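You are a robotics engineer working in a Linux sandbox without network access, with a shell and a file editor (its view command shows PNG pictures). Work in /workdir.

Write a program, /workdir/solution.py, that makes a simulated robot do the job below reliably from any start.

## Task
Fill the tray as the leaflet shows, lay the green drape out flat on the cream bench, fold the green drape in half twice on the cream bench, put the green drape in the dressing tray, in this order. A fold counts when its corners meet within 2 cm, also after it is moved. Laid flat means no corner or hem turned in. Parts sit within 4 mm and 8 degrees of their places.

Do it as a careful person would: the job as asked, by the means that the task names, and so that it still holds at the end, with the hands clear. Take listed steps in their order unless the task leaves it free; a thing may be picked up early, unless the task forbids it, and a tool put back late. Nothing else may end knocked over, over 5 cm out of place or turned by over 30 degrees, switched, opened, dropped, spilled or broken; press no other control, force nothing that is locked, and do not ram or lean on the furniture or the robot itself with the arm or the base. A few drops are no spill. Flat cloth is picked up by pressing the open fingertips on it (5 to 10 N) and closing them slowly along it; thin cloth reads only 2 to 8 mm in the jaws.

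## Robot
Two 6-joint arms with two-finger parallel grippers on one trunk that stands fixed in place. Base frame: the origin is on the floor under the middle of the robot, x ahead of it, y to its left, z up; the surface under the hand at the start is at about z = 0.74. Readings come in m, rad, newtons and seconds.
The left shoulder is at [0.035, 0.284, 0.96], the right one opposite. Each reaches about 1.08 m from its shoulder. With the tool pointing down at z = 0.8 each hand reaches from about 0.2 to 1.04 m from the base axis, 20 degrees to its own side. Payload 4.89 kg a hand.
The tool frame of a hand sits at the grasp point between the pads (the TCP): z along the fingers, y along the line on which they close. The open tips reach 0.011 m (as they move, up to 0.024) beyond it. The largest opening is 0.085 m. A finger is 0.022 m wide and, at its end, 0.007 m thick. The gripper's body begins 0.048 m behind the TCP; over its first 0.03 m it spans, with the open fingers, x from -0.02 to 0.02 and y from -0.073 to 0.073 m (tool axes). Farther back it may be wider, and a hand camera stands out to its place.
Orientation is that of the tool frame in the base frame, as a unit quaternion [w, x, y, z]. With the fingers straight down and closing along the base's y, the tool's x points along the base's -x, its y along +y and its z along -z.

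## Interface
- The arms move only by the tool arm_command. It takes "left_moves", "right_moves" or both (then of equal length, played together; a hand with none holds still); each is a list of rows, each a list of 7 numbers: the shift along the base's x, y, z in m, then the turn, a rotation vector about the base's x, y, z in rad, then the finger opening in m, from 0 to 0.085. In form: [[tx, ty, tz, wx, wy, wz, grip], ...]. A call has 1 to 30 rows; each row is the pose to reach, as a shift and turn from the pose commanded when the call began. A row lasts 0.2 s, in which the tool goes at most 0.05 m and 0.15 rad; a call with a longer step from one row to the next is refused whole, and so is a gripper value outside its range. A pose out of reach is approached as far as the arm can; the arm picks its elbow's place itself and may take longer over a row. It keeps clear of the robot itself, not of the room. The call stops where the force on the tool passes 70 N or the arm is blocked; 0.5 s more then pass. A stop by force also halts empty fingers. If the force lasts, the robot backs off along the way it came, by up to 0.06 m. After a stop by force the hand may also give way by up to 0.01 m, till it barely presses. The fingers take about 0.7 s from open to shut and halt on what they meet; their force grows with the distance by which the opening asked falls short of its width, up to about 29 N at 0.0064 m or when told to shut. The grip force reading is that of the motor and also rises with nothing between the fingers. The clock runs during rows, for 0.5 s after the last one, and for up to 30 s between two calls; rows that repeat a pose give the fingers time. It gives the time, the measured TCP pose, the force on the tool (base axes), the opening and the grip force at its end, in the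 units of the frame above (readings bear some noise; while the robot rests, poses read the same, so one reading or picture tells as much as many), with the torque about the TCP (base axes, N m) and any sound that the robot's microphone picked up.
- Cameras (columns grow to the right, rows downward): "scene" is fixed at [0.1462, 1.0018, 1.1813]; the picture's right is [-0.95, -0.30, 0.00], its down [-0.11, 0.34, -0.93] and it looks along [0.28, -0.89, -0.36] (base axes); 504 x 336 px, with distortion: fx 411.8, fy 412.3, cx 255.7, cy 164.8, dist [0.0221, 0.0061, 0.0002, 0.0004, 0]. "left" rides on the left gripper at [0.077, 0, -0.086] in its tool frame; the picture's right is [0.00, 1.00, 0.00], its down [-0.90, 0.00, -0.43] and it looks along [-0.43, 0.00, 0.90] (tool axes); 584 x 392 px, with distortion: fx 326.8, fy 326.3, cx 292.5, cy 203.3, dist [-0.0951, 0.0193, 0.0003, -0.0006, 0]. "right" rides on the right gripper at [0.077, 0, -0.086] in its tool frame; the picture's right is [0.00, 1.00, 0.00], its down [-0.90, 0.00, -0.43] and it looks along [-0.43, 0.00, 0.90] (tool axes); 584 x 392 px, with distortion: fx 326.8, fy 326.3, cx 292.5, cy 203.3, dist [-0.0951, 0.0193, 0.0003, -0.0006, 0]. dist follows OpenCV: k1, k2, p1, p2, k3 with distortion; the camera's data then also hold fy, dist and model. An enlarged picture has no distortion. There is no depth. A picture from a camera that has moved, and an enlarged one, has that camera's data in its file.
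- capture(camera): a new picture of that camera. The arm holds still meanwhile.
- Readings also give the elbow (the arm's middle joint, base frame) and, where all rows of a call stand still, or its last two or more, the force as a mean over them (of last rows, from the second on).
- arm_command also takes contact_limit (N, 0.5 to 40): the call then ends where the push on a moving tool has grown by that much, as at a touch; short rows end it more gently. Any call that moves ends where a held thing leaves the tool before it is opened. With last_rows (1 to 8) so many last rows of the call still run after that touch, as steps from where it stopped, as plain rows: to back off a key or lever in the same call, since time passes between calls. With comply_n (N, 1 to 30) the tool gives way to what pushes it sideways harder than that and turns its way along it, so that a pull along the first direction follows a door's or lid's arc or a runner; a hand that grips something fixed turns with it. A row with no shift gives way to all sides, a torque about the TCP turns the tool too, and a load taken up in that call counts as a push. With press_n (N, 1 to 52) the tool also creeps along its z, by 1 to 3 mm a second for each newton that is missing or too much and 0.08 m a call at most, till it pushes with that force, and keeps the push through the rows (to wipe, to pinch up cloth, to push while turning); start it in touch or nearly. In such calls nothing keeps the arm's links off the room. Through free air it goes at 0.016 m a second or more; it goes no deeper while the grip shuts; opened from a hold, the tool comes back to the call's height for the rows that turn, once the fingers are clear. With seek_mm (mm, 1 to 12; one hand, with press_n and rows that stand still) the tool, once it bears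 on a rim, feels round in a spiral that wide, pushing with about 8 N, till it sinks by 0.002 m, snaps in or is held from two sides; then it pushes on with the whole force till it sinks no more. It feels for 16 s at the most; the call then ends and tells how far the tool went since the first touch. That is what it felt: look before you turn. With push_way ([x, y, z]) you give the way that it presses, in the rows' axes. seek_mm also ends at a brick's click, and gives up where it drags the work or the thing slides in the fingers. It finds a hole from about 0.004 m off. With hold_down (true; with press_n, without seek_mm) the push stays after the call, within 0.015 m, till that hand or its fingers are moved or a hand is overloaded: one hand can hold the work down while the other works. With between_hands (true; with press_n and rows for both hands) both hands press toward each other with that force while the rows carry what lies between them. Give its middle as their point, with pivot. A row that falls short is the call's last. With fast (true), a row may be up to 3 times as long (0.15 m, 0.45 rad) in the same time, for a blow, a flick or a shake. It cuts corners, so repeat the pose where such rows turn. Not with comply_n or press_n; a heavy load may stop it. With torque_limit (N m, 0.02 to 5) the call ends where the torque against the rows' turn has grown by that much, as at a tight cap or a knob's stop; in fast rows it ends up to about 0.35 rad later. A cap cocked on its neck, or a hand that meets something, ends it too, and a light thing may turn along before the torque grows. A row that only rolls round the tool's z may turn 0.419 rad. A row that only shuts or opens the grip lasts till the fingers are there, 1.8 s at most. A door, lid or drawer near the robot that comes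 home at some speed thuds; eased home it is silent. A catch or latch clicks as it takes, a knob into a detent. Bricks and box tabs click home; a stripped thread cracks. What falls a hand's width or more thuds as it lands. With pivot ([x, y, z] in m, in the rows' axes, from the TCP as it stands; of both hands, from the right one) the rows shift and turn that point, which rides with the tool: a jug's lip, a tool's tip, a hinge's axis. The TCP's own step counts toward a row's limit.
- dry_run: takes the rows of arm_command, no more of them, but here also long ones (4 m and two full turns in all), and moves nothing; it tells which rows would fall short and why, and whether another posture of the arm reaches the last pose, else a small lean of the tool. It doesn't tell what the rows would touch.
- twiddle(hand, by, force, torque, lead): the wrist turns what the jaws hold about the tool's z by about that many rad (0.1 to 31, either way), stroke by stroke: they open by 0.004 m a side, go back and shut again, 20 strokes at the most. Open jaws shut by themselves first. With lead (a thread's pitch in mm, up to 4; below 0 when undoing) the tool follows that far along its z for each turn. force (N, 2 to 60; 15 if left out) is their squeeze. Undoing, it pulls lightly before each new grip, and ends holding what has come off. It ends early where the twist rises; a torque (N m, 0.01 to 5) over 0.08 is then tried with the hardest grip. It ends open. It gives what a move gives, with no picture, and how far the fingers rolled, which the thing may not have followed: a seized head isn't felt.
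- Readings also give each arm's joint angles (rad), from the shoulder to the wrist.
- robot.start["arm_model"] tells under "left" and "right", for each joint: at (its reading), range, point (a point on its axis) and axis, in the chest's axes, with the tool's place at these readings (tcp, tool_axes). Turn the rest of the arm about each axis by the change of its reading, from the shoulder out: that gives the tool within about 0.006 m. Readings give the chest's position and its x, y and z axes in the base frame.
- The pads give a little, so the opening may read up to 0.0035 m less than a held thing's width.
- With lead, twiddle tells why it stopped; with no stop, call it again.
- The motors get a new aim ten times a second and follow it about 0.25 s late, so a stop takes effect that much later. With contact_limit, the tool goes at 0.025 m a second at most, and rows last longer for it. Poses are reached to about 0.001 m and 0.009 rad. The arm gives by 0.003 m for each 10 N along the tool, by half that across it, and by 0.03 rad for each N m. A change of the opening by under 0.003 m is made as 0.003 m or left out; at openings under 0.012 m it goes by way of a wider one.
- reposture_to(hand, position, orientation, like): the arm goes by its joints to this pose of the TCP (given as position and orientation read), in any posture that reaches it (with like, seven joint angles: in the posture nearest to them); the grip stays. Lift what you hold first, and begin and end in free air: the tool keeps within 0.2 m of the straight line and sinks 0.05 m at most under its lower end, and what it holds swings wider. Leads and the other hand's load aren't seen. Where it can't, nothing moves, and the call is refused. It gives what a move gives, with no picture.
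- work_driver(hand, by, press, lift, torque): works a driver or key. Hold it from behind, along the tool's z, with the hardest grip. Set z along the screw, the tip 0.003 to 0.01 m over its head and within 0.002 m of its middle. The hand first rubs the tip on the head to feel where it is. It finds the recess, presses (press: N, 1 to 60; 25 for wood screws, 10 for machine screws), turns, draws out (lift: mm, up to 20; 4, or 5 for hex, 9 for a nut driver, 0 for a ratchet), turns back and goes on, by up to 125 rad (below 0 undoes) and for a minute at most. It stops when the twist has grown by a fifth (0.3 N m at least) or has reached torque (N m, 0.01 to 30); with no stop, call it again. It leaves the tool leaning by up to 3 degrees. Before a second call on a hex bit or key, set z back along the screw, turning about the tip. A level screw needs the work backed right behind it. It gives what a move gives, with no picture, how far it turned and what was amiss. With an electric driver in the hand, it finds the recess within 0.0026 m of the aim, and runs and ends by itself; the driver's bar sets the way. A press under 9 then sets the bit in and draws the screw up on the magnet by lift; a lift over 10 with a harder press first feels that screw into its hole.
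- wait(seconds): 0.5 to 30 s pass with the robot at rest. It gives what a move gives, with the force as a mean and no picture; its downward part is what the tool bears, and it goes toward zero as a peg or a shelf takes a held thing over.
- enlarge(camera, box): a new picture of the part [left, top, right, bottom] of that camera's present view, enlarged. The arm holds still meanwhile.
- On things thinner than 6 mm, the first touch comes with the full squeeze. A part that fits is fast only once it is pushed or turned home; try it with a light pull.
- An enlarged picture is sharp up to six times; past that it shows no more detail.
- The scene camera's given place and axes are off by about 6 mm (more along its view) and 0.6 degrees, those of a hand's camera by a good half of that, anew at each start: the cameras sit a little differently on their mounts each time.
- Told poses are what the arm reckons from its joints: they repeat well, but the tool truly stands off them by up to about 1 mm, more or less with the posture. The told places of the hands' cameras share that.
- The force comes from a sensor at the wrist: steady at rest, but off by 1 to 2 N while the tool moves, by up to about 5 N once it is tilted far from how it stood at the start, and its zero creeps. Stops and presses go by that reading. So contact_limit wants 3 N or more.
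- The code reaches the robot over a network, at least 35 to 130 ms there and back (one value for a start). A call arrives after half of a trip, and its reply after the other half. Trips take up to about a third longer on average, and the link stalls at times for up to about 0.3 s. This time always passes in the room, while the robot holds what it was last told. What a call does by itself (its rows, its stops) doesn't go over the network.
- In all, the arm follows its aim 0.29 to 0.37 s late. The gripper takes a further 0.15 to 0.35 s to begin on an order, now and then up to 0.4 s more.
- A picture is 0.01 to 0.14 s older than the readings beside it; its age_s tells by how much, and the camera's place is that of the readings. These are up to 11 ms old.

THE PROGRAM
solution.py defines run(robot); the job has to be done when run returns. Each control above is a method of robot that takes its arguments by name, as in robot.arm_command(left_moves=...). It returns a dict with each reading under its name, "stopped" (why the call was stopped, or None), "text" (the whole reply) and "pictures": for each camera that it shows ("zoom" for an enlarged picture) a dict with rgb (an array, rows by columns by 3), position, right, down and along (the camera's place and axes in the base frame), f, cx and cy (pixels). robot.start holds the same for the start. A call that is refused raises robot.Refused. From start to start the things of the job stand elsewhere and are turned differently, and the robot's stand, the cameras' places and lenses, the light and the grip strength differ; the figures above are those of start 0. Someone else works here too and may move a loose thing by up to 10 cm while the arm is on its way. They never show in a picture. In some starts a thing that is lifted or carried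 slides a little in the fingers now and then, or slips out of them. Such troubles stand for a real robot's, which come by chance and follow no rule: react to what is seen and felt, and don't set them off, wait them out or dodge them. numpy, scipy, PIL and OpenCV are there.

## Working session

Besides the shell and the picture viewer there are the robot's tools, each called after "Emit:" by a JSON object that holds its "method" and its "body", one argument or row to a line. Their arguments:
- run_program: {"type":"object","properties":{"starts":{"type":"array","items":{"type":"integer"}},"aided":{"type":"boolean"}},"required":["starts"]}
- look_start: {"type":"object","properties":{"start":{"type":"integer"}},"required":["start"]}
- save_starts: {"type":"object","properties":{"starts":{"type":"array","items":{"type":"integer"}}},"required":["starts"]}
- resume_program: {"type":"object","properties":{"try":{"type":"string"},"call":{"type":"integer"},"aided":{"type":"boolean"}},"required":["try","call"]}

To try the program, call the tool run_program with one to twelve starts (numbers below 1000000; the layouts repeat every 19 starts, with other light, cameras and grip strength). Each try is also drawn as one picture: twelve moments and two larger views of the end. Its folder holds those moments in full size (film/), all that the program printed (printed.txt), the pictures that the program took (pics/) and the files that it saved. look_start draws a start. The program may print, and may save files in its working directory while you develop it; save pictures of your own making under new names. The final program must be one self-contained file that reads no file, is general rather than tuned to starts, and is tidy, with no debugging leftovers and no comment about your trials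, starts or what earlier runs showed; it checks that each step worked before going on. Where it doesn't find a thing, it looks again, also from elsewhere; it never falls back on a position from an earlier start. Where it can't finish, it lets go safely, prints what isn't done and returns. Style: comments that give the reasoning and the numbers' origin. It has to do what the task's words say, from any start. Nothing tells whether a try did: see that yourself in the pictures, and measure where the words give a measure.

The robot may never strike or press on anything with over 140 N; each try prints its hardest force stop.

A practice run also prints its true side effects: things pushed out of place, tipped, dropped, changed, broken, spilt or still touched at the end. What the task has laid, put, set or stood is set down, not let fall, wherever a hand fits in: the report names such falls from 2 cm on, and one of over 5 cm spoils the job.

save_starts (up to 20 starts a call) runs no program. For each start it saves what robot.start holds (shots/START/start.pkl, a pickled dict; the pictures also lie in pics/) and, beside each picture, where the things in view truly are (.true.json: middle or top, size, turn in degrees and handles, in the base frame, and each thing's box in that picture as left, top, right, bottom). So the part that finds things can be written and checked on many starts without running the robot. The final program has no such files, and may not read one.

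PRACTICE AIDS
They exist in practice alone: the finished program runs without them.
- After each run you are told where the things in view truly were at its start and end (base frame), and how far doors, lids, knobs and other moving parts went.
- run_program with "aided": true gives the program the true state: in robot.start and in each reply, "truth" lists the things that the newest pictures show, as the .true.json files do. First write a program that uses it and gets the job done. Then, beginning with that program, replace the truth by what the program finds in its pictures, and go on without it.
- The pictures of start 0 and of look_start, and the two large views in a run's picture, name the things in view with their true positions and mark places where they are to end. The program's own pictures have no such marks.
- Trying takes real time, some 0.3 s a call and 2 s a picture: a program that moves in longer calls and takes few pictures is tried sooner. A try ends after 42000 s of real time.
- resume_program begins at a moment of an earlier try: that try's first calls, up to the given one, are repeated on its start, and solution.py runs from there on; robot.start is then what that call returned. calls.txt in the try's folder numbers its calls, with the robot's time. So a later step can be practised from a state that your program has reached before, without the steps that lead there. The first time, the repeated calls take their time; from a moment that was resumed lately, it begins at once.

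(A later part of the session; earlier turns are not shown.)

```bash
cd /workdir && cat src/10_core.py
```

```text
"""Fill the dressing tray, spread the green drape, fold it twice and put it in the tray.

Everything is found with the two hand cameras; the scene camera stands too far off.
Lengths are in metres, angles in degrees, places in the robot's base frame.
"""
import re
from collections import namedtuple

import cv2
import numpy as np
from scipy.ndimage import (gaussian_filter, gaussian_filter1d, maximum_filter, maximum_filter1d,
                           minimum_filter)
from scipy.optimize import least_squares
from scipy.signal import fftconvolve
from scipy.spatial.transform import Rotation

HANDS = ('left', 'right')
BENCH = 0.74                # height of the bench top
OPEN = 0.085                # widest opening of the fingers
TIP = 0.023                 # the nearly shut fingertips reach this far beyond the TCP
HALF_FINGER = 0.011
CAMERA = np.array([0.077, 0, -0.086])       # a hand camera's place in the tool frame


class Snag(Exception):
    """A step did not go as planned: look again and try anew."""


# ---------------------------------------------------------------- geometry

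def unit(v):
    return np.asarray(v, float) / np.linalg.norm(v)


def heading(v):
    return np.degrees(np.arctan2(v[1], v[0]))


def toward(angle):
    return np.array([np.cos(np.radians(angle)), np.sin(np.radians(angle))])


def turned(v, angle):
    c, s = toward(angle)
    return np.asarray(v, float) @ np.array([[c, s], [-s, c]])


def distance(a, b):
    return np.linalg.norm(np.subtract(a, b), axis=-1)


def wrapped(angle):
    return (angle + 180) % 360 - 180


def off_segment(points, a, b):
    """How far points lie from the stretch between a and b."""
    along = np.clip((points - a) @ (b - a) / max((b - a) @ (b - a), 1e-9), 0, 1)
    return distance(points, a + np.multiply.outer(along, b - a))


# A pose is [x, y, z, yaw, tilt x, tilt y, opening]. At yaw 0 the fingers close along y and
# the camera is on the robot's side; the tilt is the way in which the fingertips lean.
# Blending these numbers never turns the wrist the long way round, past its stop.
YAW, TILT, GRIP = 3, slice(4, 6), 6
FINGERS_DOWN = Rotation.from_quat([0, 1, 0, 0])


def pose(xy, z, yaw=0, tilt=(0, 0), grip=0):
    return np.array([xy[0], xy[1], z, yaw, tilt[0], tilt[1], grip], float)


def changed(p, xy=None, z=None, rise=0, grip=None):
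    return pose(p[:2] if xy is None else xy, (p[2] if z is None else z) + rise, p[YAW], p[TILT],
                p[GRIP] if grip is None else grip)


def attitude(p):
    lean = Rotation.from_rotvec(np.radians([p[5], -p[4], 0]))
    return lean * Rotation.from_euler('z', p[YAW], degrees=True) * FINGERS_DOWN


# From the arm model: each arm's first axis, 0.242 from the TCP back to the wrist, and the
# wrist's two offsets. Upper arm and forearm span 0.817; 0.80 keeps the elbow a little bent.
ARM_BASE = {'left': np.array([0.06, 0.42, 0.96]), 'right': np.array([0.06, -0.42, 0.96])}


def reachable(hand, p, spare=0):
    fingers = attitude(p).apply([0, 0, 1])
    wrist = p[:3] - 0.242 * fingers - ARM_BASE[hand]
    aside = np.degrees(np.arcsin(min(1, 0.134 / np.hypot(*wrist[:2]))))
    normal = np.append(toward(heading(wrist) + 90 + (aside if hand == 'left' else -aside)), 0)
    span = wrist + 0.1 * unit(np.cross(normal, fingers))
    return np.linalg.norm(span - normal * (span @ normal)) < 0.80 - spare


def leaned(hand, p):
    """The pose, with the fingers leaning outward as far as the reach demands."""
    outward = unit(p[:2] - ARM_BASE[hand][:2])
    for lean in range(0, 71, 2):
        q = pose(p, p[2], p[YAW], p[TILT] + lean * outward, p[GRIP])
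        if reachable(hand, q):
            return q
    raise Snag(f'{np.round(p[:3], 2)} is out of reach of the {hand} hand')


def fingertips(p):
    """Where the fingertips meet a level top: from 10 degrees of pitch on, with one edge only."""
    axes = attitude(p)
    edge = np.clip(-axes.apply([1, 0, 0])[2] / np.sin(np.radians(10)), -1, 1)
    return p[:3] + axes.apply([edge * HALF_FINGER, 0, TIP])


def by_tips(p):
    """The pose that has its fingertips where p has its TCP."""
    q = p.copy()
    q[:3] += p[:3] - fingertips(p)
    return q


def tilted_about(p, tilt, point):
    """The pose with that much more tilt, turned about a point given in the tool frame."""
    q = p.copy()
    q[TILT] += tilt
    q[:3] += attitude(p).apply(point) - attitude(q).apply(point)
    return q


def at_tips(p):
    """The pose with the middle of its fingertips, at the height of their lowest edge, for the TCP."""
    return changed(p, p[:3] + attitude(p).apply([0, 0, TIP]), fingertips(p)[2])


def tips_at(hand, p):
    """The reverse, leaning as far as the reach demands, and with the wrist clear of the trunk."""
    p = p.copy()
    p[4] = min(p[4], np.degrees((p[0] - 0.335) / 0.265))
    p[TILT] = leaned(hand, 2 * p - at_tips(p))[TILT]
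    return 2 * p - at_tips(p)


# ---------------------------------------------------------------- the arms

class Arms:
    """Moves the hands through absolute poses and keeps the latest readings."""

    def __init__(self, robot):
        self.robot = robot
        self.state = robot.start
        self.aim = {hand: self.measured(hand) for hand in HANDS}

    def width(self, hand):
        return self.state[hand + '_grip_width']

    def load(self, hand):
        return np.array([self.state[hand + '_ft_force'], self.state[hand + '_ft_torque']])

    def measured(self, hand):
        w, *vector = self.state[hand + '_orientation']
        axes = Rotation.from_quat([*vector, w])
        fingers = axes.apply([0, 0, 1])
        tilt = np.degrees(np.arccos(np.clip(-fingers[2], -1, 1))) * toward(heading(fingers))
        upright = (attitude(pose((0, 0), 0, 0, tilt)) * FINGERS_DOWN.inv()).inv() * axes
        place = self.state[hand + '_position']
        return pose(place, place[2], heading(upright.apply([-1, 0, 0])), tilt,
                    min(OPEN, self.width(hand)))

    def _rows(self, paths, step, turn=0.14):
        """Cut the legs of the paths, which run in step, into rows that the robot accepts."""
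        legs = np.array([[self.aim[h]] + [leaned(h, p) for p in paths[h]] for h in paths])
        rows = []
        for a, b in zip(legs.swapaxes(0, 1), legs.swapaxes(0, 1)[1:]):
            swing = np.radians(np.linalg.norm((b - a)[:, YAW:GRIP], axis=1).max())
            count = max(distance(a[:, :3], b[:, :3]).max() / step, swing / turn, 1)
            rows += list(np.linspace(a, b, int(np.ceil(count - 1e-6)) + 1)[1:])
        return np.array(rows)

    def _relative(self, hands, rows):
        moves = {}
        for i, hand in enumerate(hands):
            now = self.aim[hand]
            moves[hand + '_moves'] = [
                [*(p[:3] - now[:3]).tolist(),
                 *(attitude(p) * attitude(now).inv()).as_rotvec().tolist(),
                 float(np.clip(p[GRIP], 0, OPEN))] for p in rows[:, i]]
        return moves

    def can(self, paths):
        """Whether the arms can follow these paths without meeting a stop or each other."""
        try:
            rows = self._rows(paths, step=0.3, turn=0.8)
            return 'short' not in self.robot.dry_run(**self._relative(paths, rows))['text']
        except (Snag, self.robot.Refused):
            return False

    def move(self, paths, step=0.045, hold=None, **options):
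        """Follow the paths, `step` a row. True if a touch (contact_limit) ended the move.

        `hold` is the least opening that still means that the load is in the fingers."""
        rows = self._rows(paths, step)
        while len(rows):
            part, rows = rows[:30], rows[30:]
            try:
                self.state = self.robot.arm_command(**self._relative(paths, part), **options)
            except self.robot.Refused as refusal:
                self._step_back(paths)
                raise Snag(f'a move was refused: {refusal}')
            stop = self.state['stopped']
            short = re.search(r'out of reach.*?row (\d+)', self.state['text'])
            for i, hand in enumerate(paths):
                self.aim[hand] = part[int(short[1]) - 1 if short else -1, i].copy()
                if not short:
                    self._settle(hand, bool(stop) or 'press_n' in options)
            if short:
                self._step_back(paths)
                raise Snag('an arm cannot get there')
            if hold is not None and min(map(self.width, paths)) < hold:
                raise Snag('the load slipped out of the fingers')
            if stop and 'left the tool' in stop:
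                # Cloth that settles in the jaws is taken for a lost load: carry on from there.
                done = int(re.search(r'row (\d+)', stop)[1])
                rest = np.concatenate([part[min(done, len(part) - 1):], rows])
                rows = self._rows({h: rest[:, i] for i, h in enumerate(paths)}, 0.045)
            elif stop and 'contact_limit' in options and re.search('as was asked|its limit', stop):
                return True
            elif stop and 'seek_mm' not in options:
                raise Snag('the arm was stopped: ' + stop)
        return False

    def _settle(self, hand, interrupted):
        """After a stop or a press the robot aims at where it is, not at the last row."""
        aim, real = self.aim[hand], self.measured(hand)
        if interrupted or distance(aim[:3], real[:3]) > 0.0015:
            aim[:3] = real[:3]
        if (attitude(aim) * attitude(real).inv()).magnitude() > 0.012:
            aim[:GRIP] = real[:GRIP]

    def _step_back(self, hands):
        """Bring an aim that is out of reach back to where the hand is."""
        back = np.array([[changed(self.measured(h), grip=self.aim[h][GRIP]) for h in hands]])
        self.state = self.robot.arm_command(**self._relative(hands, back), fast=True)
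        self.aim.update(zip(hands, back[0]))

    def go(self, hand, *poses, **options):
        return self.move({hand: poses}, **options)

    def rise(self, hands, height, **options):
        """Straight up to at least that height."""
        low = [h for h in hands if self.aim[h][2] < height - 0.002]
        if low:
            self.move({h: [changed(self.aim[h], z=height)] for h in low}, **options)

    def grip(self, hands, opening, rows=1, **options):
        self.move({h: [changed(self.aim[h], grip=g)
                       for g in np.linspace(self.aim[h][GRIP], opening, rows + 1)[1:]]
                   for h in hands}, **options)


# ---------------------------------------------------------------- the cameras

class Patch:
    """A picture laid onto a level plane; its first axis runs along x, its second along y."""

    def __init__(self, picture, low, high, z, pixel):
        self.low, self.pixel = np.asarray(low, float), pixel
        axes = [np.arange(a, b, pixel) for a, b in zip(low, high)]
        self.xy = np.stack(np.meshgrid(*axes, indexing='ij'), -1)
        where = picture.pixels(self.xy, z).astype(np.float32)
        self.rgb = cv2.remap(picture.rgb, where, None, cv2.INTER_LINEAR)
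        self.seen = cv2.remap(picture.clear, where, None, cv2.INTER_NEAREST) > 0
        # Red and blue against green, as logarithms: shade leaves them nearly as they are, and
        # taking away the bench's own values removes the colour cast. The 4 tames dark noise.
        logs = np.log(self.rgb + 4)
        self.tint = logs[..., ::2] - logs[..., 1:2] - picture.eye.bench_tint

    def complete(self, other):
        """Fill in what was hidden from another picture of the same area."""
        hidden = ~self.seen
        for mine, theirs in ((self.rgb, other.rgb), (self.tint, other.tint), (self.seen, other.seen)):
            mine[hidden] = theirs[hidden]

    def index(self, xy):
        return tuple(np.clip(np.int32(np.round((xy - self.low) / self.pixel)), 0,
                             np.subtract(self.seen.shape, 1)).T)

    def like(self, colour):
        """1 where the colour (tint, and its spread) is seen, falling to 0 elsewhere."""
        tint, spread = colour
        return np.exp(-np.sum(((self.tint - tint) / spread) ** 4, -1)) * self.seen

    def outlines(self, mask):
        """The borders of a mask's blobs, largest first, each running anticlockwise."""
        found, _ = cv2.findContours(mask.astype(np.uint8), cv2.RETR_EXTERNAL, cv2.CHAIN_APPROX_NONE)
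        found = sorted(found, key=cv2.contourArea, reverse=True)
        return [self.low + c[:, 0, ::-1] * self.pixel for c in found]


class Picture:
    def __init__(self, eye, shot):
        self.eye, self.shot = eye, {'fy': shot['f'], 'dist': [0] * 5, **shot}
        self.rgb = cv2.GaussianBlur(shot['rgb'].astype(np.float32), (0, 0), 0.6)
        self.clear = np.ones(self.rgb.shape[:2], np.uint8)

    def blank_fingers(self, opening):
        """Leave out the robot's own fingers, a little generously."""
        # Columns (from the middle) and rows of one finger; its tip moves 1.3 px for each mm of opening.
        inner = 1325 * opening - 8
        finger = np.array([[inner, 246], [inner + 50, 246], [inner + 125, 325], [320, 345],
                           [320, 400], [inner + 15, 400], [inner, 320]])
        for side in (-1, 1):
            cv2.fillPoly(self.clear, [np.int32(finger * [side, 1] + [self.shot['cx'], 0])], 0)

    def place(self, mount=None):
        """The camera's true place and axes, given its error (turn, shift) on the mount."""
        mount = self.eye.mount if mount is None else mount
        axes = np.array([self.shot[k] for k in ('right', 'down', 'along')], float)
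        return (self.shot['position'] + mount[3:] @ axes,
                Rotation.from_rotvec(mount[:3]).as_matrix() @ axes)

    def pixels(self, xy, z, mount=None):
        origin, axes = self.place(mount)
        local = (xy - origin[:2]) @ axes[:, :2].T + (z - origin[2]) * axes[:, 2]
        x, y = np.clip(np.moveaxis(local[..., :2] / np.maximum(local[..., 2:], 1e-3), -1, 0), -2, 2)
        k1, k2, p1, p2, k3 = self.shot['dist']
        r2 = x * x + y * y
        radial = 1 + r2 * (k1 + r2 * (k2 + r2 * k3))
        u = x * radial + 2 * p1 * x * y + p2 * (r2 + 2 * x * x)
        v = y * radial + 2 * p2 * x * y + p1 * (r2 + 2 * y * y)
        return np.stack([self.shot['f'] * u + self.shot['cx'],
                         self.shot['fy'] * v + self.shot['cy']], -1)

    def around(self, xy, half, z, pixel):
        return Patch(self, np.subtract(xy, half), np.add(xy, half), z, pixel)


class Eye:
    """A hand's camera, with what has been learnt of its mount and its colour cast."""

    def __init__(self, arms, hand):
        self.arms, self.hand = arms, hand
        self.mount = np.zeros(6)
        self.bench_tint = np.zeros(2)

    def look(self):
        picture = Picture(self, self.arms.robot.capture(camera=self.hand)['pictures'][self.hand])
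        picture.blank_fingers(self.arms.width(self.hand))
        return picture

    def enlarge(self, picture, xy, half, z):
        """That square of the picture just taken, in full detail."""
        corners = picture.pixels(xy + half * np.array([[-1, -1], [-1, 1], [1, -1], [1, 1]]), z)
        box = np.clip([corners.min(0), corners.max(0)], 0, picture.rgb.shape[1::-1])
        if np.ptp(box, axis=0).min() < 20:
            raise Snag('the place to be looked at is out of view')
        reply = self.arms.robot.enlarge(camera=self.hand, box=np.int32(box).ravel().tolist())
        return Picture(self, reply['pictures']['zoom'])

    def look_from(self, xy, z, yaw=0, pitch=0):
        """Take the camera to that place, with the fingers open, and look."""
        p = pose(xy, z, yaw, pitch * toward(yaw), OPEN)
        p[:3] -= attitude(p).apply(CAMERA)
        self.arms.go(self.hand, p)
        return self.look()

    def look_at(self, xy, aside=(0, 0)):
        """A close picture from above, or from that much aside, with the fingers out of the way."""
        height = 0.28
        return self.look_from(xy + aside, BENCH + height, pitch=-15 - np.degrees(aside[0] / height))

    def learn_cast(self, picture):
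        """The bench fills a good third of the space where it can stand, and is the yellowest there."""
        self.bench_tint = np.zeros(2)
        patch = Patch(picture, (0.56, -0.47), (1.0, 0.5), BENCH, 0.005)
        tint = patch.tint[patch.seen]
        yellow = tint[:, 0] - tint[:, 1]
        self.bench_tint = np.median(tint[np.abs(yellow - np.percentile(yellow, 85)) < 0.08], 0)

    def learn_mount(self, sightings, pattern, z):
        """Fit the mount to a rigid pattern that was seen from several sides.

        Each sighting is (picture, indices into the pattern, where they seemed to be).
        Gives the pattern's place and turn."""
        seen = [(pic, pattern[which], pic.pixels(xy, z)) for pic, which, xy in sightings]
        # The mount is off by about 0.35 degrees and 3.5 mm; a sighting by 0.3 px.
        doubt = np.array([0.006] * 3 + [0.0035] * 3 + [1, 1, 45])
        first = np.r_[np.zeros(6), np.mean(sightings[0][2] - seen[0][1], 0), 0]

        def misfit(v):
            errors = [pic.pixels(v[6:8] + turned(points, v[8]), z, v[:6]) - at
                      for pic, points, at in seen]
            return np.r_[np.concatenate(errors).ravel() / 0.3, (v - first) / doubt]

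        fit = least_squares(misfit, first, x_scale=doubt, loss='soft_l1', f_scale=2)
        self.mount = fit.x[:6]
        return fit.x[6:8], fit.x[8]


def band_pass(image, fine, coarse):
    image = image.astype(np.float32)
    return cv2.GaussianBlur(image, (0, 0), fine) - cv2.GaussianBlur(image, (0, 0), coarse)


def match_round(picture, guess, z, radius, depth, leeway, feature, hollow=False):
    """Find an upright cylinder, or a hole, whose top is at height z, to a fraction of a mm.

    Its outline as seen from this camera is matched to the edges of feature(patch).
    Gives its centre and the step that the feature makes across the outline."""
    pixel, half = 0.0003, radius + 0.014
    origin, _ = picture.place()
    grid = picture.around(guess, half, z, pixel).xy
    discs = []
    for below in np.linspace(0, depth, 6):
        shrink = (origin[2] - z) / (origin[2] - z + below)
        discs.append(distance(grid, origin[:2] + (guess - origin[:2]) * shrink) < radius * shrink)
    # A hole shows its wall, and its floor where top and bottom overlap; a solid shows its side.
    shape = discs[0] * (0.4 + 0.6 * discs[-1]) if hollow else np.any(discs, 0)
    kernel = band_pass(shape, 2, 6)
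    patch = picture.around(guess, half + leeway, z, pixel)
    score = cv2.matchTemplate(feature(patch).astype(np.float32), kernel, cv2.TM_CCORR)
    best = np.unravel_index(score.argmax(), score.shape)
    return patch.xy[best] + half, score.max() / np.sum(kernel * shape)
```

```bash
cd /workdir && cat src/40_outline.py; cat dev/rounds.py
```

```text
# ---------------------------------------------------------------- seeing the drape

SIDE = 0.39                 # the drape is a square of this side
CLOTH = BENCH + 0.002

# `ahead` and `behind` are the straight edges that leave a corner anticlockwise and clockwise,
# as vectors; `blunt` is how far the cloth falls short of the point where they would meet.
Corner = namedtuple('Corner', 'index xy angle blunt ahead behind')


def is_green(patch):
    return (patch.tint[..., 0] < -0.23) & (patch.tint[..., 1] < 0.3) & patch.seen


def fit_line(points):
    middle = points.mean(0)
    return middle, np.linalg.svd(points - middle, full_matrices=False)[2][0]


def crossing(a, b):
    along = np.linalg.lstsq(np.array([a[1], -b[1]]).T, b[0] - a[0], rcond=None)[0]
    return a[0] + along[0] * a[1]


class Outline:
    """The drape's border as seen from above, anticlockwise, with a point every 2 mm."""

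    STEP = 0.002

    def __init__(self, patch):
        mask = cv2.morphologyEx(is_green(patch).astype(np.uint8), cv2.MORPH_OPEN, np.ones((3, 3)))
        blobs = patch.outlines(mask)
        self.openness = cv2.contourArea(blobs[0].astype(np.float32)) / SIDE ** 2 if blobs else 0
        if self.openness < 0.05:
            raise Snag('the drape is not to be seen')
        self.patch = patch
        raw = gaussian_filter1d(blobs[0], 1.5, axis=0, mode='wrap')
        raw = np.vstack([raw, raw[:1]])
        length = np.r_[0, np.cumsum(distance(raw[1:], raw[:-1]))]
        steps = np.arange(0, length[-1], self.STEP)
        self.points = np.stack([np.interp(steps, length, raw[:, k]) for k in (0, 1)], -1)
        view = cv2.erode(patch.seen.astype(np.uint8), np.ones((7, 7)), borderValue=0)
        self.whole = bool(view[patch.index(blobs[0])].all())
        moments = cv2.moments(self.points.astype(np.float32))
        self.middle = np.array([moments['m10'], moments['m01']]) / moments['m00']

    def at(self, i):
        return self.points[np.asarray(i) % len(self.points)]

    def straight(self, i, sense):
        """For how many points the border runs on straight from point i. Hems are a bit wavy."""
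        for count in range(8, len(self.points) // 2):
            run = self.at(i + sense * np.arange(2, count + 1))
            off = off_segment(run, run[0], run[-1])
            if off.max() > 0.002 + 0.015 * count * self.STEP:
                tail = max(count - 16, 0)
                return 2 + tail + int(off[tail:].argmax()) if off.argmax() >= tail else count
        return len(self.points) // 2

    def corners(self):
        """All the places where the border turns by roughly a right angle."""
        index = np.arange(len(self.points))
        turn = wrapped(heading((self.at(index + 12) - self.points).T)
                       - heading((self.points - self.at(index - 12)).T))
        found = []
        for i in index[(turn > 55) & (turn == maximum_filter1d(turn, 21, mode='wrap'))]:
            counts = {sense: self.straight(i, sense) for sense in (1, -1)}
            lines = [fit_line(self.at(i + sense * np.arange(3, np.clip(count, 10, 28))))
                     for sense, count in counts.items()]
            xy = crossing(*lines)
            if distance(xy, self.points[i]) < 0.02:
                angle = (heading(lines[1][0] - xy) - heading(lines[0][0] - xy)) % 360
                found.append(Corner(i, xy, angle, distance(self.points, xy).min(),
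                                    *[self.at(i + s * count) - xy for s, count in counts.items()]))
        return found

    def nearest(self, xy):
        return int(distance(self.points, xy).argmin())

    def inward(self, i, reach=20):
        """The way into the cloth at point i; at a corner, its bisector."""
        return turned(unit(self.at(i + reach) - self.at(i - reach)), 90)

    def roughness(self, xy):
        """How much the shade varies around a place: little where the cloth lies smooth."""
        shade = np.log(self.patch.rgb[..., 1] + 4)[distance(self.patch.xy, xy) < 0.02]
        return shade.std()

    def box(self):
        """The corners of the four-sided figure that fits the border, from near right on."""
        rough = cv2.boxPoints(cv2.minAreaRect(self.points.astype(np.float32))).astype(float)
        rough = np.array(sorted(rough, key=lambda xy: heading(xy - rough.mean(0))))
        lines = []
        for a, b in zip(rough, np.roll(rough, -1, 0)):
            near = self.points[off_segment(self.points, a + (b - a) * 0.2, b - (b - a) * 0.2) < 0.025]
            if len(near) < 10:
                return rough
            lines.append(fit_line(near))
        return np.array([crossing(lines[i - 1], lines[i]) for i in range(4)])

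    def tips(self):
        """The cloth's own corners, in the same order. Hems bulge, so they differ from the box's."""
        box = self.box()
        return np.array([self.points[np.argmax(self.points @ (xy - box.mean(0)))] for xy in box])

    def middle_line(self, *corners):
        """From the middle between the first two of these corners to that between the other two."""
        a, b = self.tips()[list(corners)].reshape(2, 2, 2).mean(1)
        line = a, unit(b - a)
        return [crossing(line, fit_line(self.points[distance(self.points, self.at(self.nearest(xy))) < 0.03]))
                for xy in (a, b)]

    def shear(self):
        """How far the near side is shifted to the left of the far side."""
        near_right, far_right, far_left, near_left = self.tips()
        across = unit(far_left + near_left - far_right - near_right)
        return (near_right + near_left - far_right - far_left) @ across / 2

    def sides(self):
        """The lengths of the right, far, left and near side."""
        box = self.box()
        return distance(box, np.roll(box, -1, 0))

    def flaw(self):
        """How far the border and its four-sided figure stray from each other, at the most."""
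        box = self.box()
        stray = np.min([off_segment(self.points, box[i - 1], box[i]) for i in range(4)], 0)
        return max(stray.max(), *(distance(self.points, corner).min() for corner in box))

    def is_box(self, depth, width, flaw):
        """Whether it is a neat rectangle; depth (along x) and width are each (least, most)."""
        sides = self.sides()
        return (depth[0] < sides[::2].min() and sides[::2].max() < depth[1]
                and width[0] < sides[1::2].min() and sides[1::2].max() < width[1] and self.flaw() < flaw)


class CloseUp:
    """The border around one corner of the drape in an enlarged picture, with a point every 0.2 mm."""

    def __init__(self, picture, xy, half, z):
        patch = picture.around(xy, half, z, 0.0002)
        green = is_green(patch)
        if green.mean() < 0.02:
            raise Snag('the corner of the drape is not where it was')
        # 1 on the cloth and about 0 beside it.
        share = gaussian_filter(patch.tint[..., 0], 1) / np.median(patch.tint[green, 0])
        points = gaussian_filter1d(patch.outlines(green & (share > 0.5))[0], 1.5, axis=0, mode='wrap')
        turn = wrapped(heading((np.roll(points, -6, 0) - points).T) - heading((points - np.roll(points, 6, 0)).T))
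        view = cv2.erode(patch.seen.astype(np.uint8), np.ones((21, 21)), borderValue=0)
        inside = view[patch.index(points)] > 0
        # The tray's steel mirrors the cloth, but blurred: beside a true border the green ends at once.
        crisp = minimum_filter(share, 9)[patch.index(points)] < 0.36
        self.points = points[inside]
        self.steps = points[inside & crisp & (turn > 45) & (turn == maximum_filter1d(turn, 13, mode='wrap'))]
        if not len(self.points):
            raise Snag('the corner of the drape is not where it was')
        origin, _ = picture.place()
        # What stands higher than z seems shifted along y by this much for each metre.
        self.slope = (xy[1] - origin[1]) / (origin[2] - z)

    def tip(self, way):
        return self.points[np.argmax(self.points @ toward(way))]


def is_square(corner):
    return abs(corner.angle - 90) < 22 and corner.blunt < 0.007


def bisector(corner):
    return unit(unit(corner.ahead) + unit(corner.behind))


def ranked(outline, corners):
    """True corners of the cloth first: they are square, sharp, straight-edged and smooth.

    Of these, one that points to the near right is the easiest to take."""
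    def doubt(c):
        shorter = min(np.linalg.norm(c.ahead), np.linalg.norm(c.behind), 0.06)
        return (abs(c.angle - 90) / 20 + c.blunt / 0.002 - shorter / 0.04
                + outline.roughness(c.xy + 0.03 * bisector(c)) / 0.1 - 1.5 * bisector(c) @ toward(45))
    return sorted(corners, key=doubt)
# rounds.py glob [from]: compact per-round summary
import sys,glob,re
frm=int(sys.argv[2]) if len(sys.argv)>2 else 0
for d in sorted([d for p in sys.argv[1].split(',') for d in glob.glob(f'/workdir/runs/{p}')],key=lambda d:int(d.split('start')[1])):
    out=d.split('start')[1]+':'
    for l in open(d+'/log.txt'):
        m=re.search(r"VIEW (\d+) (\w+) area ([\d.]+) sides (\[.*?\]) flaw (\d+(?: shear [-\d.]+)?)(?:.*dist', (\[.*?\]))?",l)
        if m:
            n,st,a,sd,fl,ds=m.groups(); a=float(a)
            if int(n)<max(frm,2): continue
            if st in('halved','quartered','packed') or a>.93:
                ds=eval(ds) if ds else []
                out+=f"\n   {n} {st[:4]} {a:.2f} {sd.replace(' ','')} f{fl.replace(' shear ',' s')} d{str(ds[:2] if st=='halved' else ds[-1:] if st!='open' else ds[:4]).replace(' ','')}"
            else: out+=f" | {n}{st[0]} {a:.2f}"
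        elif re.search(r'\] pinch',l): out+=' p'+','.join(re.findall(r"': \(([\d.-]+)",l))
        elif '>>' in l: out+=' >'+l.split('>>')[1].strip().replace('Trying again: ','').replace('the fingers did not take the cloth as they should','miss').replace('the load slipped out of the fingers','slip')[:34]
        elif 'CURL' in l or 'GAP' in l: out+=' '+l.split('] ',1)[1].strip().replace(' true ','/').replace(' ','')[:18]
        elif 'SHORT' in l: out+=' SHORT'
        elif 'Error' in l: out+=' '+l.strip()[:80]
        elif 'END' in l: out+=' '+l.split('] ')[1].strip()
    print(out)
```

```bash
cd /workdir && ls runs | tail -14; for s in 164 168; do echo == $s; grep -E "dry|not possible|VIEW" runs/068_start$s/log.txt | cut -c1-210 | awk '/VIEW/{v=$0;next}{if(v!=""){print substr(v,1,60);v=""};print}' | head -40; done
```

```text
066_start159
067_start89
068_start160
068_start161
068_start163
068_start164
068_start166
068_start168
068_start170
068_start172
068_start174
068_start176
068_start177
068_start178
== 164
[174 299s] VIEW 6 kite area 0.23 sides [134, 281, 163, 292] 
[175 299s] dry left hand would fall short: row 7 (row 7: the arm would meet the other arm; short by 0.147 m and 0.506 rad; another posture of the
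[175 299s]   not possible {'right': [0.63, 0.27, 0.76, -9.48, 11.84, -1.98], 'left': [0.73, 0.3, 0.76, -9.48, -11.84, 1.98]}
[476 924s] VIEW 19 open area 0.47 sides [362, 186, 379, 203]
[477 924s] dry right hand would fall short: row 4, 5, 6, 7, 8 (row 4: joint 6 at its end (1 is at the shoulder); short by 0.1 m and 0.611 rad; an
[477 924s]   not possible {'right': [0.52, 0.14, 0.76, -176.38, -0.0, -0.0], 'left': [0.85, 0.04, 0.76, -78.96, 0.0, -0.0]}
[478 924s] dry right hand would fall short: row 4, 5, 6, 7, 8 (row 4: joint 6 at its end (1 is at the shoulder); short by 0.1 m and 0.611 rad; an
[478 924s]   not possible {'right': [0.52, 0.14, 0.76, -176.38, -0.0, -0.0], 'left': [0.86, 0.05, 0.76, -36.93, 0.0, -0.0]}
[509 987s] VIEW 20 open area 0.31 sides [185, 382, 159, 261]
[510 987s] dry left hand would fall short: row 3 (row 3: the arm would meet the other arm; short by 0.071 m and 0.332 rad; another posture of the
[510 987s]   not possible {'right': [0.77, 0.12, 0.76, -113.61, -0.0, -0.0], 'left': [0.88, 0.07, 0.76, -119.07, -0.0, -0.0]}
[511 987s] dry left hand would fall short: row 3 (row 3: the arm would meet the other arm; short by 0.071 m and 0.14 rad; another posture of the 
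[511 987s]   not possible {'right': [0.77, 0.12, 0.76, -113.61, -0.0, -0.0], 'left': [0.88, 0.07, 0.76, -49.97, 0.0, -0.0]}
[512 987s] dry left hand would fall short: row 3 (row 3: the arm would meet the other arm; short by 0.07 m and 0.314 rad; another posture of the 
[512 987s]   not possible {'right': [0.76, 0.14, 0.76, 21.88, 0.0, 0.0], 'left': [0.88, 0.07, 0.76, -119.07, -0.0, -0.0]}
[513 987s] dry left hand would fall short: row 2 (row 2: the arm would meet the other arm; short by 0.069 m and 0.122 rad; another posture of the
[513 987s]   not possible {'right': [0.76, 0.14, 0.76, 21.88, 0.0, 0.0], 'left': [0.88, 0.07, 0.76, -49.97, 0.0, -0.0]}
[514 987s] dry left hand would fall short: row 4, 8 (row 4: the arm would meet the other arm; short by 0.079 m and 0.367 rad; another posture of 
[514 987s]   not possible {'right': [0.76, 0.14, 0.76, -158.12, -0.0, -0.0], 'left': [0.88, 0.07, 0.76, -119.07, -0.0, -0.0]}
[515 987s] dry left hand would fall short: row 4, 8 (row 4: the arm would meet the other arm; short by 0.08 m and 0.157 rad; another posture of t
[515 987s]   not possible {'right': [0.76, 0.14, 0.76, -158.12, -0.0, -0.0], 'left': [0.88, 0.07, 0.76, -49.97, 0.0, -0.0]}
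[535 1031s] VIEW 21 kite area 0.24 sides [117, 368, 129, 322
[536 1031s] dry right hand would fall short: row 5, 6 (row 5: the arm would meet the other arm; short by 0.13 m and 0.0 rad; another posture of th
[536 1031s]   not possible {'right': [0.67, 0.2, 0.76, -15.96, 11.54, -3.3], 'left': [0.74, 0.31, 0.76, -15.96, -11.54, 3.3]}
[551 1062s] VIEW 22 kite area 0.24 sides [120, 353, 125, 318
[552 1062s] dry left hand would fall short: row 3, 4, 5 (row 3: the arm would meet the other arm; short by 0.029 m and 0.0 rad; another posture of
[552 1062s]   not possible {'right': [0.66, 0.2, 0.76, -8.64, 11.86, -1.8], 'left': [0.73, 0.26, 0.76, -8.64, -11.86, 1.8]}
[593 1144s] VIEW 24 open area 0.38 sides [366, 204, 267, 217
[594 1144s] dry left hand would fall short: row 5, 6 (row 5: the arm would meet the other arm; short by 0.02 m and 0.0 rad; another posture of the
[594 1144s]   not possible {'right': [0.62, 0.21, 0.76, -118.17, -0.0, -0.0], 'left': [0.89, 0.07, 0.76, -106.81, -0.0, -0.0]}
[595 1144s] dry left hand would fall short: row 5, 6 (row 5: the arm would meet the other arm; short by 0.004 m and 0.0 rad; another posture of th
[595 1144s]   not possible {'right': [0.62, 0.21, 0.76, -118.17, -0.0, -0.0], 'left': [0.88, 0.08, 0.76, -36.31, 0.0, -0.0]}
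[596 1144s] dry left hand would fall short: row 3 (row 3: the arm would meet the other arm; short by 0.012 m and 0.052 rad; another posture of the
[596 1144s]   not possible {'right': [0.61, 0.22, 0.76, 15.67, 0.0, 0.0], 'left': [0.89, 0.07, 0.76, -106.81, -0.0, -0.0]}
[597 1144s] dry left hand would fall short: row 5 (row 5: the arm would meet the other arm; short by 0.217 m and 0.105 rad; another posture of the
[597 1144s]   not possible {'right': [0.61, 0.22, 0.76, 15.67, 0.0, 0.0], 'left': [0.88, 0.08, 0.76, -36.31, 0.0, -0.0]}
[598 1144s] dry right hand would fall short: row 4, 5, 6, 7, 8 (row 4: joint 6 at its end (1 is at the shoulder); short by 0.089 m and 0.419 rad; 
[598 1144s]   not possible {'right': [0.61, 0.22, 0.76, -164.33, -0.0, -0.0], 'left': [0.89, 0.07, 0.76, -106.81, -0.0, -0.0]}
[599 1144s] dry right hand would fall short: row 4, 5, 6, 7, 8 (row 4: joint 6 at its end (1 is at the shoulder); short by 0.089 m and 0.419 rad; 
[599 1144s]   not possible {'right': [0.61, 0.22, 0.76, -164.33, -0.0, -0.0], 'left': [0.88, 0.08, 0.76, -36.31, 0.0, -0.0]}
== 168
[355 697s] VIEW 13 open area 0.51 sides [310, 348, 309, 290]
[356 697s] dry right hand would fall short: row 4, 5, 6, 7, 8 (row 4: joint 6 at its end (1 is at the shoulder); short by 0.039 m and 0.157 rad; 
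[356 697s]   not possible {'right': [0.63, 0.23, 0.76, -146.97, -0.0, -0.0], 'left': [0.9, 0.07, 0.76, -96.17, -0.64, -5.97]}
[357 697s] dry right hand would fall short: row 4, 5, 6, 7, 8 (row 4: joint 6 at its end (1 is at the shoulder); short by 0.039 m and 0.157 rad; 
[357 697s]   not possible {'right': [0.63, 0.23, 0.76, -146.97, -0.0, -0.0], 'left': [0.9, 0.08, 0.76, -45.34, 2.11, -2.13]}
[358 697s] dry left hand would fall short: row 5 (row 5: the arm would meet the other arm; short by 0.039 m and 0.0 rad; another posture of the a
[358 697s]   not possible {'right': [0.64, 0.24, 0.76, -11.87, 0.0, -0.0], 'left': [0.9, 0.07, 0.76, -96.17, -0.64, -5.97]}
[359 697s] dry left hand would fall short: row 5, 6 (row 5: the arm would meet the other arm; short by 0.035 m and 0.0 rad; another posture of th
[359 697s]   not possible {'right': [0.64, 0.24, 0.76, -11.87, 0.0, -0.0], 'left': [0.9, 0.08, 0.76, -45.34, 2.11, -2.13]}
[360 697s] dry right hand would fall short: row 4, 5, 9, 10 (row 4: joint 6 at its end (1 is at the shoulder); short by 0.035 m and 0.192 rad; an
[360 697s]   not possible {'right': [0.64, 0.24, 0.76, -191.87, -0.0, 0.0], 'left': [0.9, 0.07, 0.76, -96.17, -0.64, -5.97]}
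[361 697s] dry right hand would fall short: row 4, 5, 9, 10 (row 4: joint 6 at its end (1 is at the shoulder); short by 0.035 m and 0.192 rad; an
[361 697s]   not possible {'right': [0.64, 0.24, 0.76, -191.87, -0.0, 0.0], 'left': [0.9, 0.08, 0.76, -45.34, 2.11, -2.13]}
[410 800s] VIEW 15 open area 0.29 sides [217, 184, 171, 332]
[411 800s] dry left hand would fall short: row 3 (row 3: the arm would meet the other arm; short by 0.039 m and 0.209 rad; another posture of the
[411 800s]   not possible {'right': [0.7, 0.23, 0.76, -121.74, 1.58, 2.55], 'left': [0.93, 0.07, 0.77, -143.52, 15.28, 11.3]}
[412 800s] dry left hand would fall short: row 4 (row 4: the arm would meet the other arm; short by 0.044 m and 0.017 rad; another posture of the
[412 800s]   not possible {'right': [0.7, 0.23, 0.76, -121.74, 1.58, 2.55], 'left': [0.93, 0.06, 0.76, -68.65, 5.1, -13.04]}
[413 800s] dry left hand would fall short: row 3 (row 3: the arm would meet the other arm; short by 0.036 m and 0.192 rad; another posture of the
[413 800s]   not possible {'right': [0.7, 0.24, 0.76, 13.57, 6.8, 1.64], 'left': [0.93, 0.07, 0.77, -143.52, 15.28, 11.3]}
[414 800s] dry left hand would fall short: row 3, 4 (row 3: the arm would meet the other arm; short by 0.01 m and 0.035 rad; another posture of t
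[414 800s]   not possible {'right': [0.7, 0.24, 0.76, 13.57, 6.8, 1.64], 'left': [0.93, 0.06, 0.76, -68.65, 5.1, -13.04]}
[415 800s] dry left hand would fall short: row 4 (row 4: the arm would meet the other arm; short by 0.047 m and 0.244 rad; another posture of the
[415 800s]   not possible {'right': [0.7, 0.24, 0.76, -166.43, 6.8, 1.64], 'left': [0.93, 0.07, 0.77, -143.52, 15.28, 11.3]}
[416 800s] dry right hand would fall short: row 4, 5, 6, 7, 8, 9 (row 4: joint 6 at its end (1 is at the shoulder); short by 0.098 m and 0.454 ra
[416 800s]   not possible {'right': [0.7, 0.24, 0.76, -166.43, 6.8, 1.64], 'left': [0.93, 0.06, 0.76, -68.65, 5.1, -13.04]}
```

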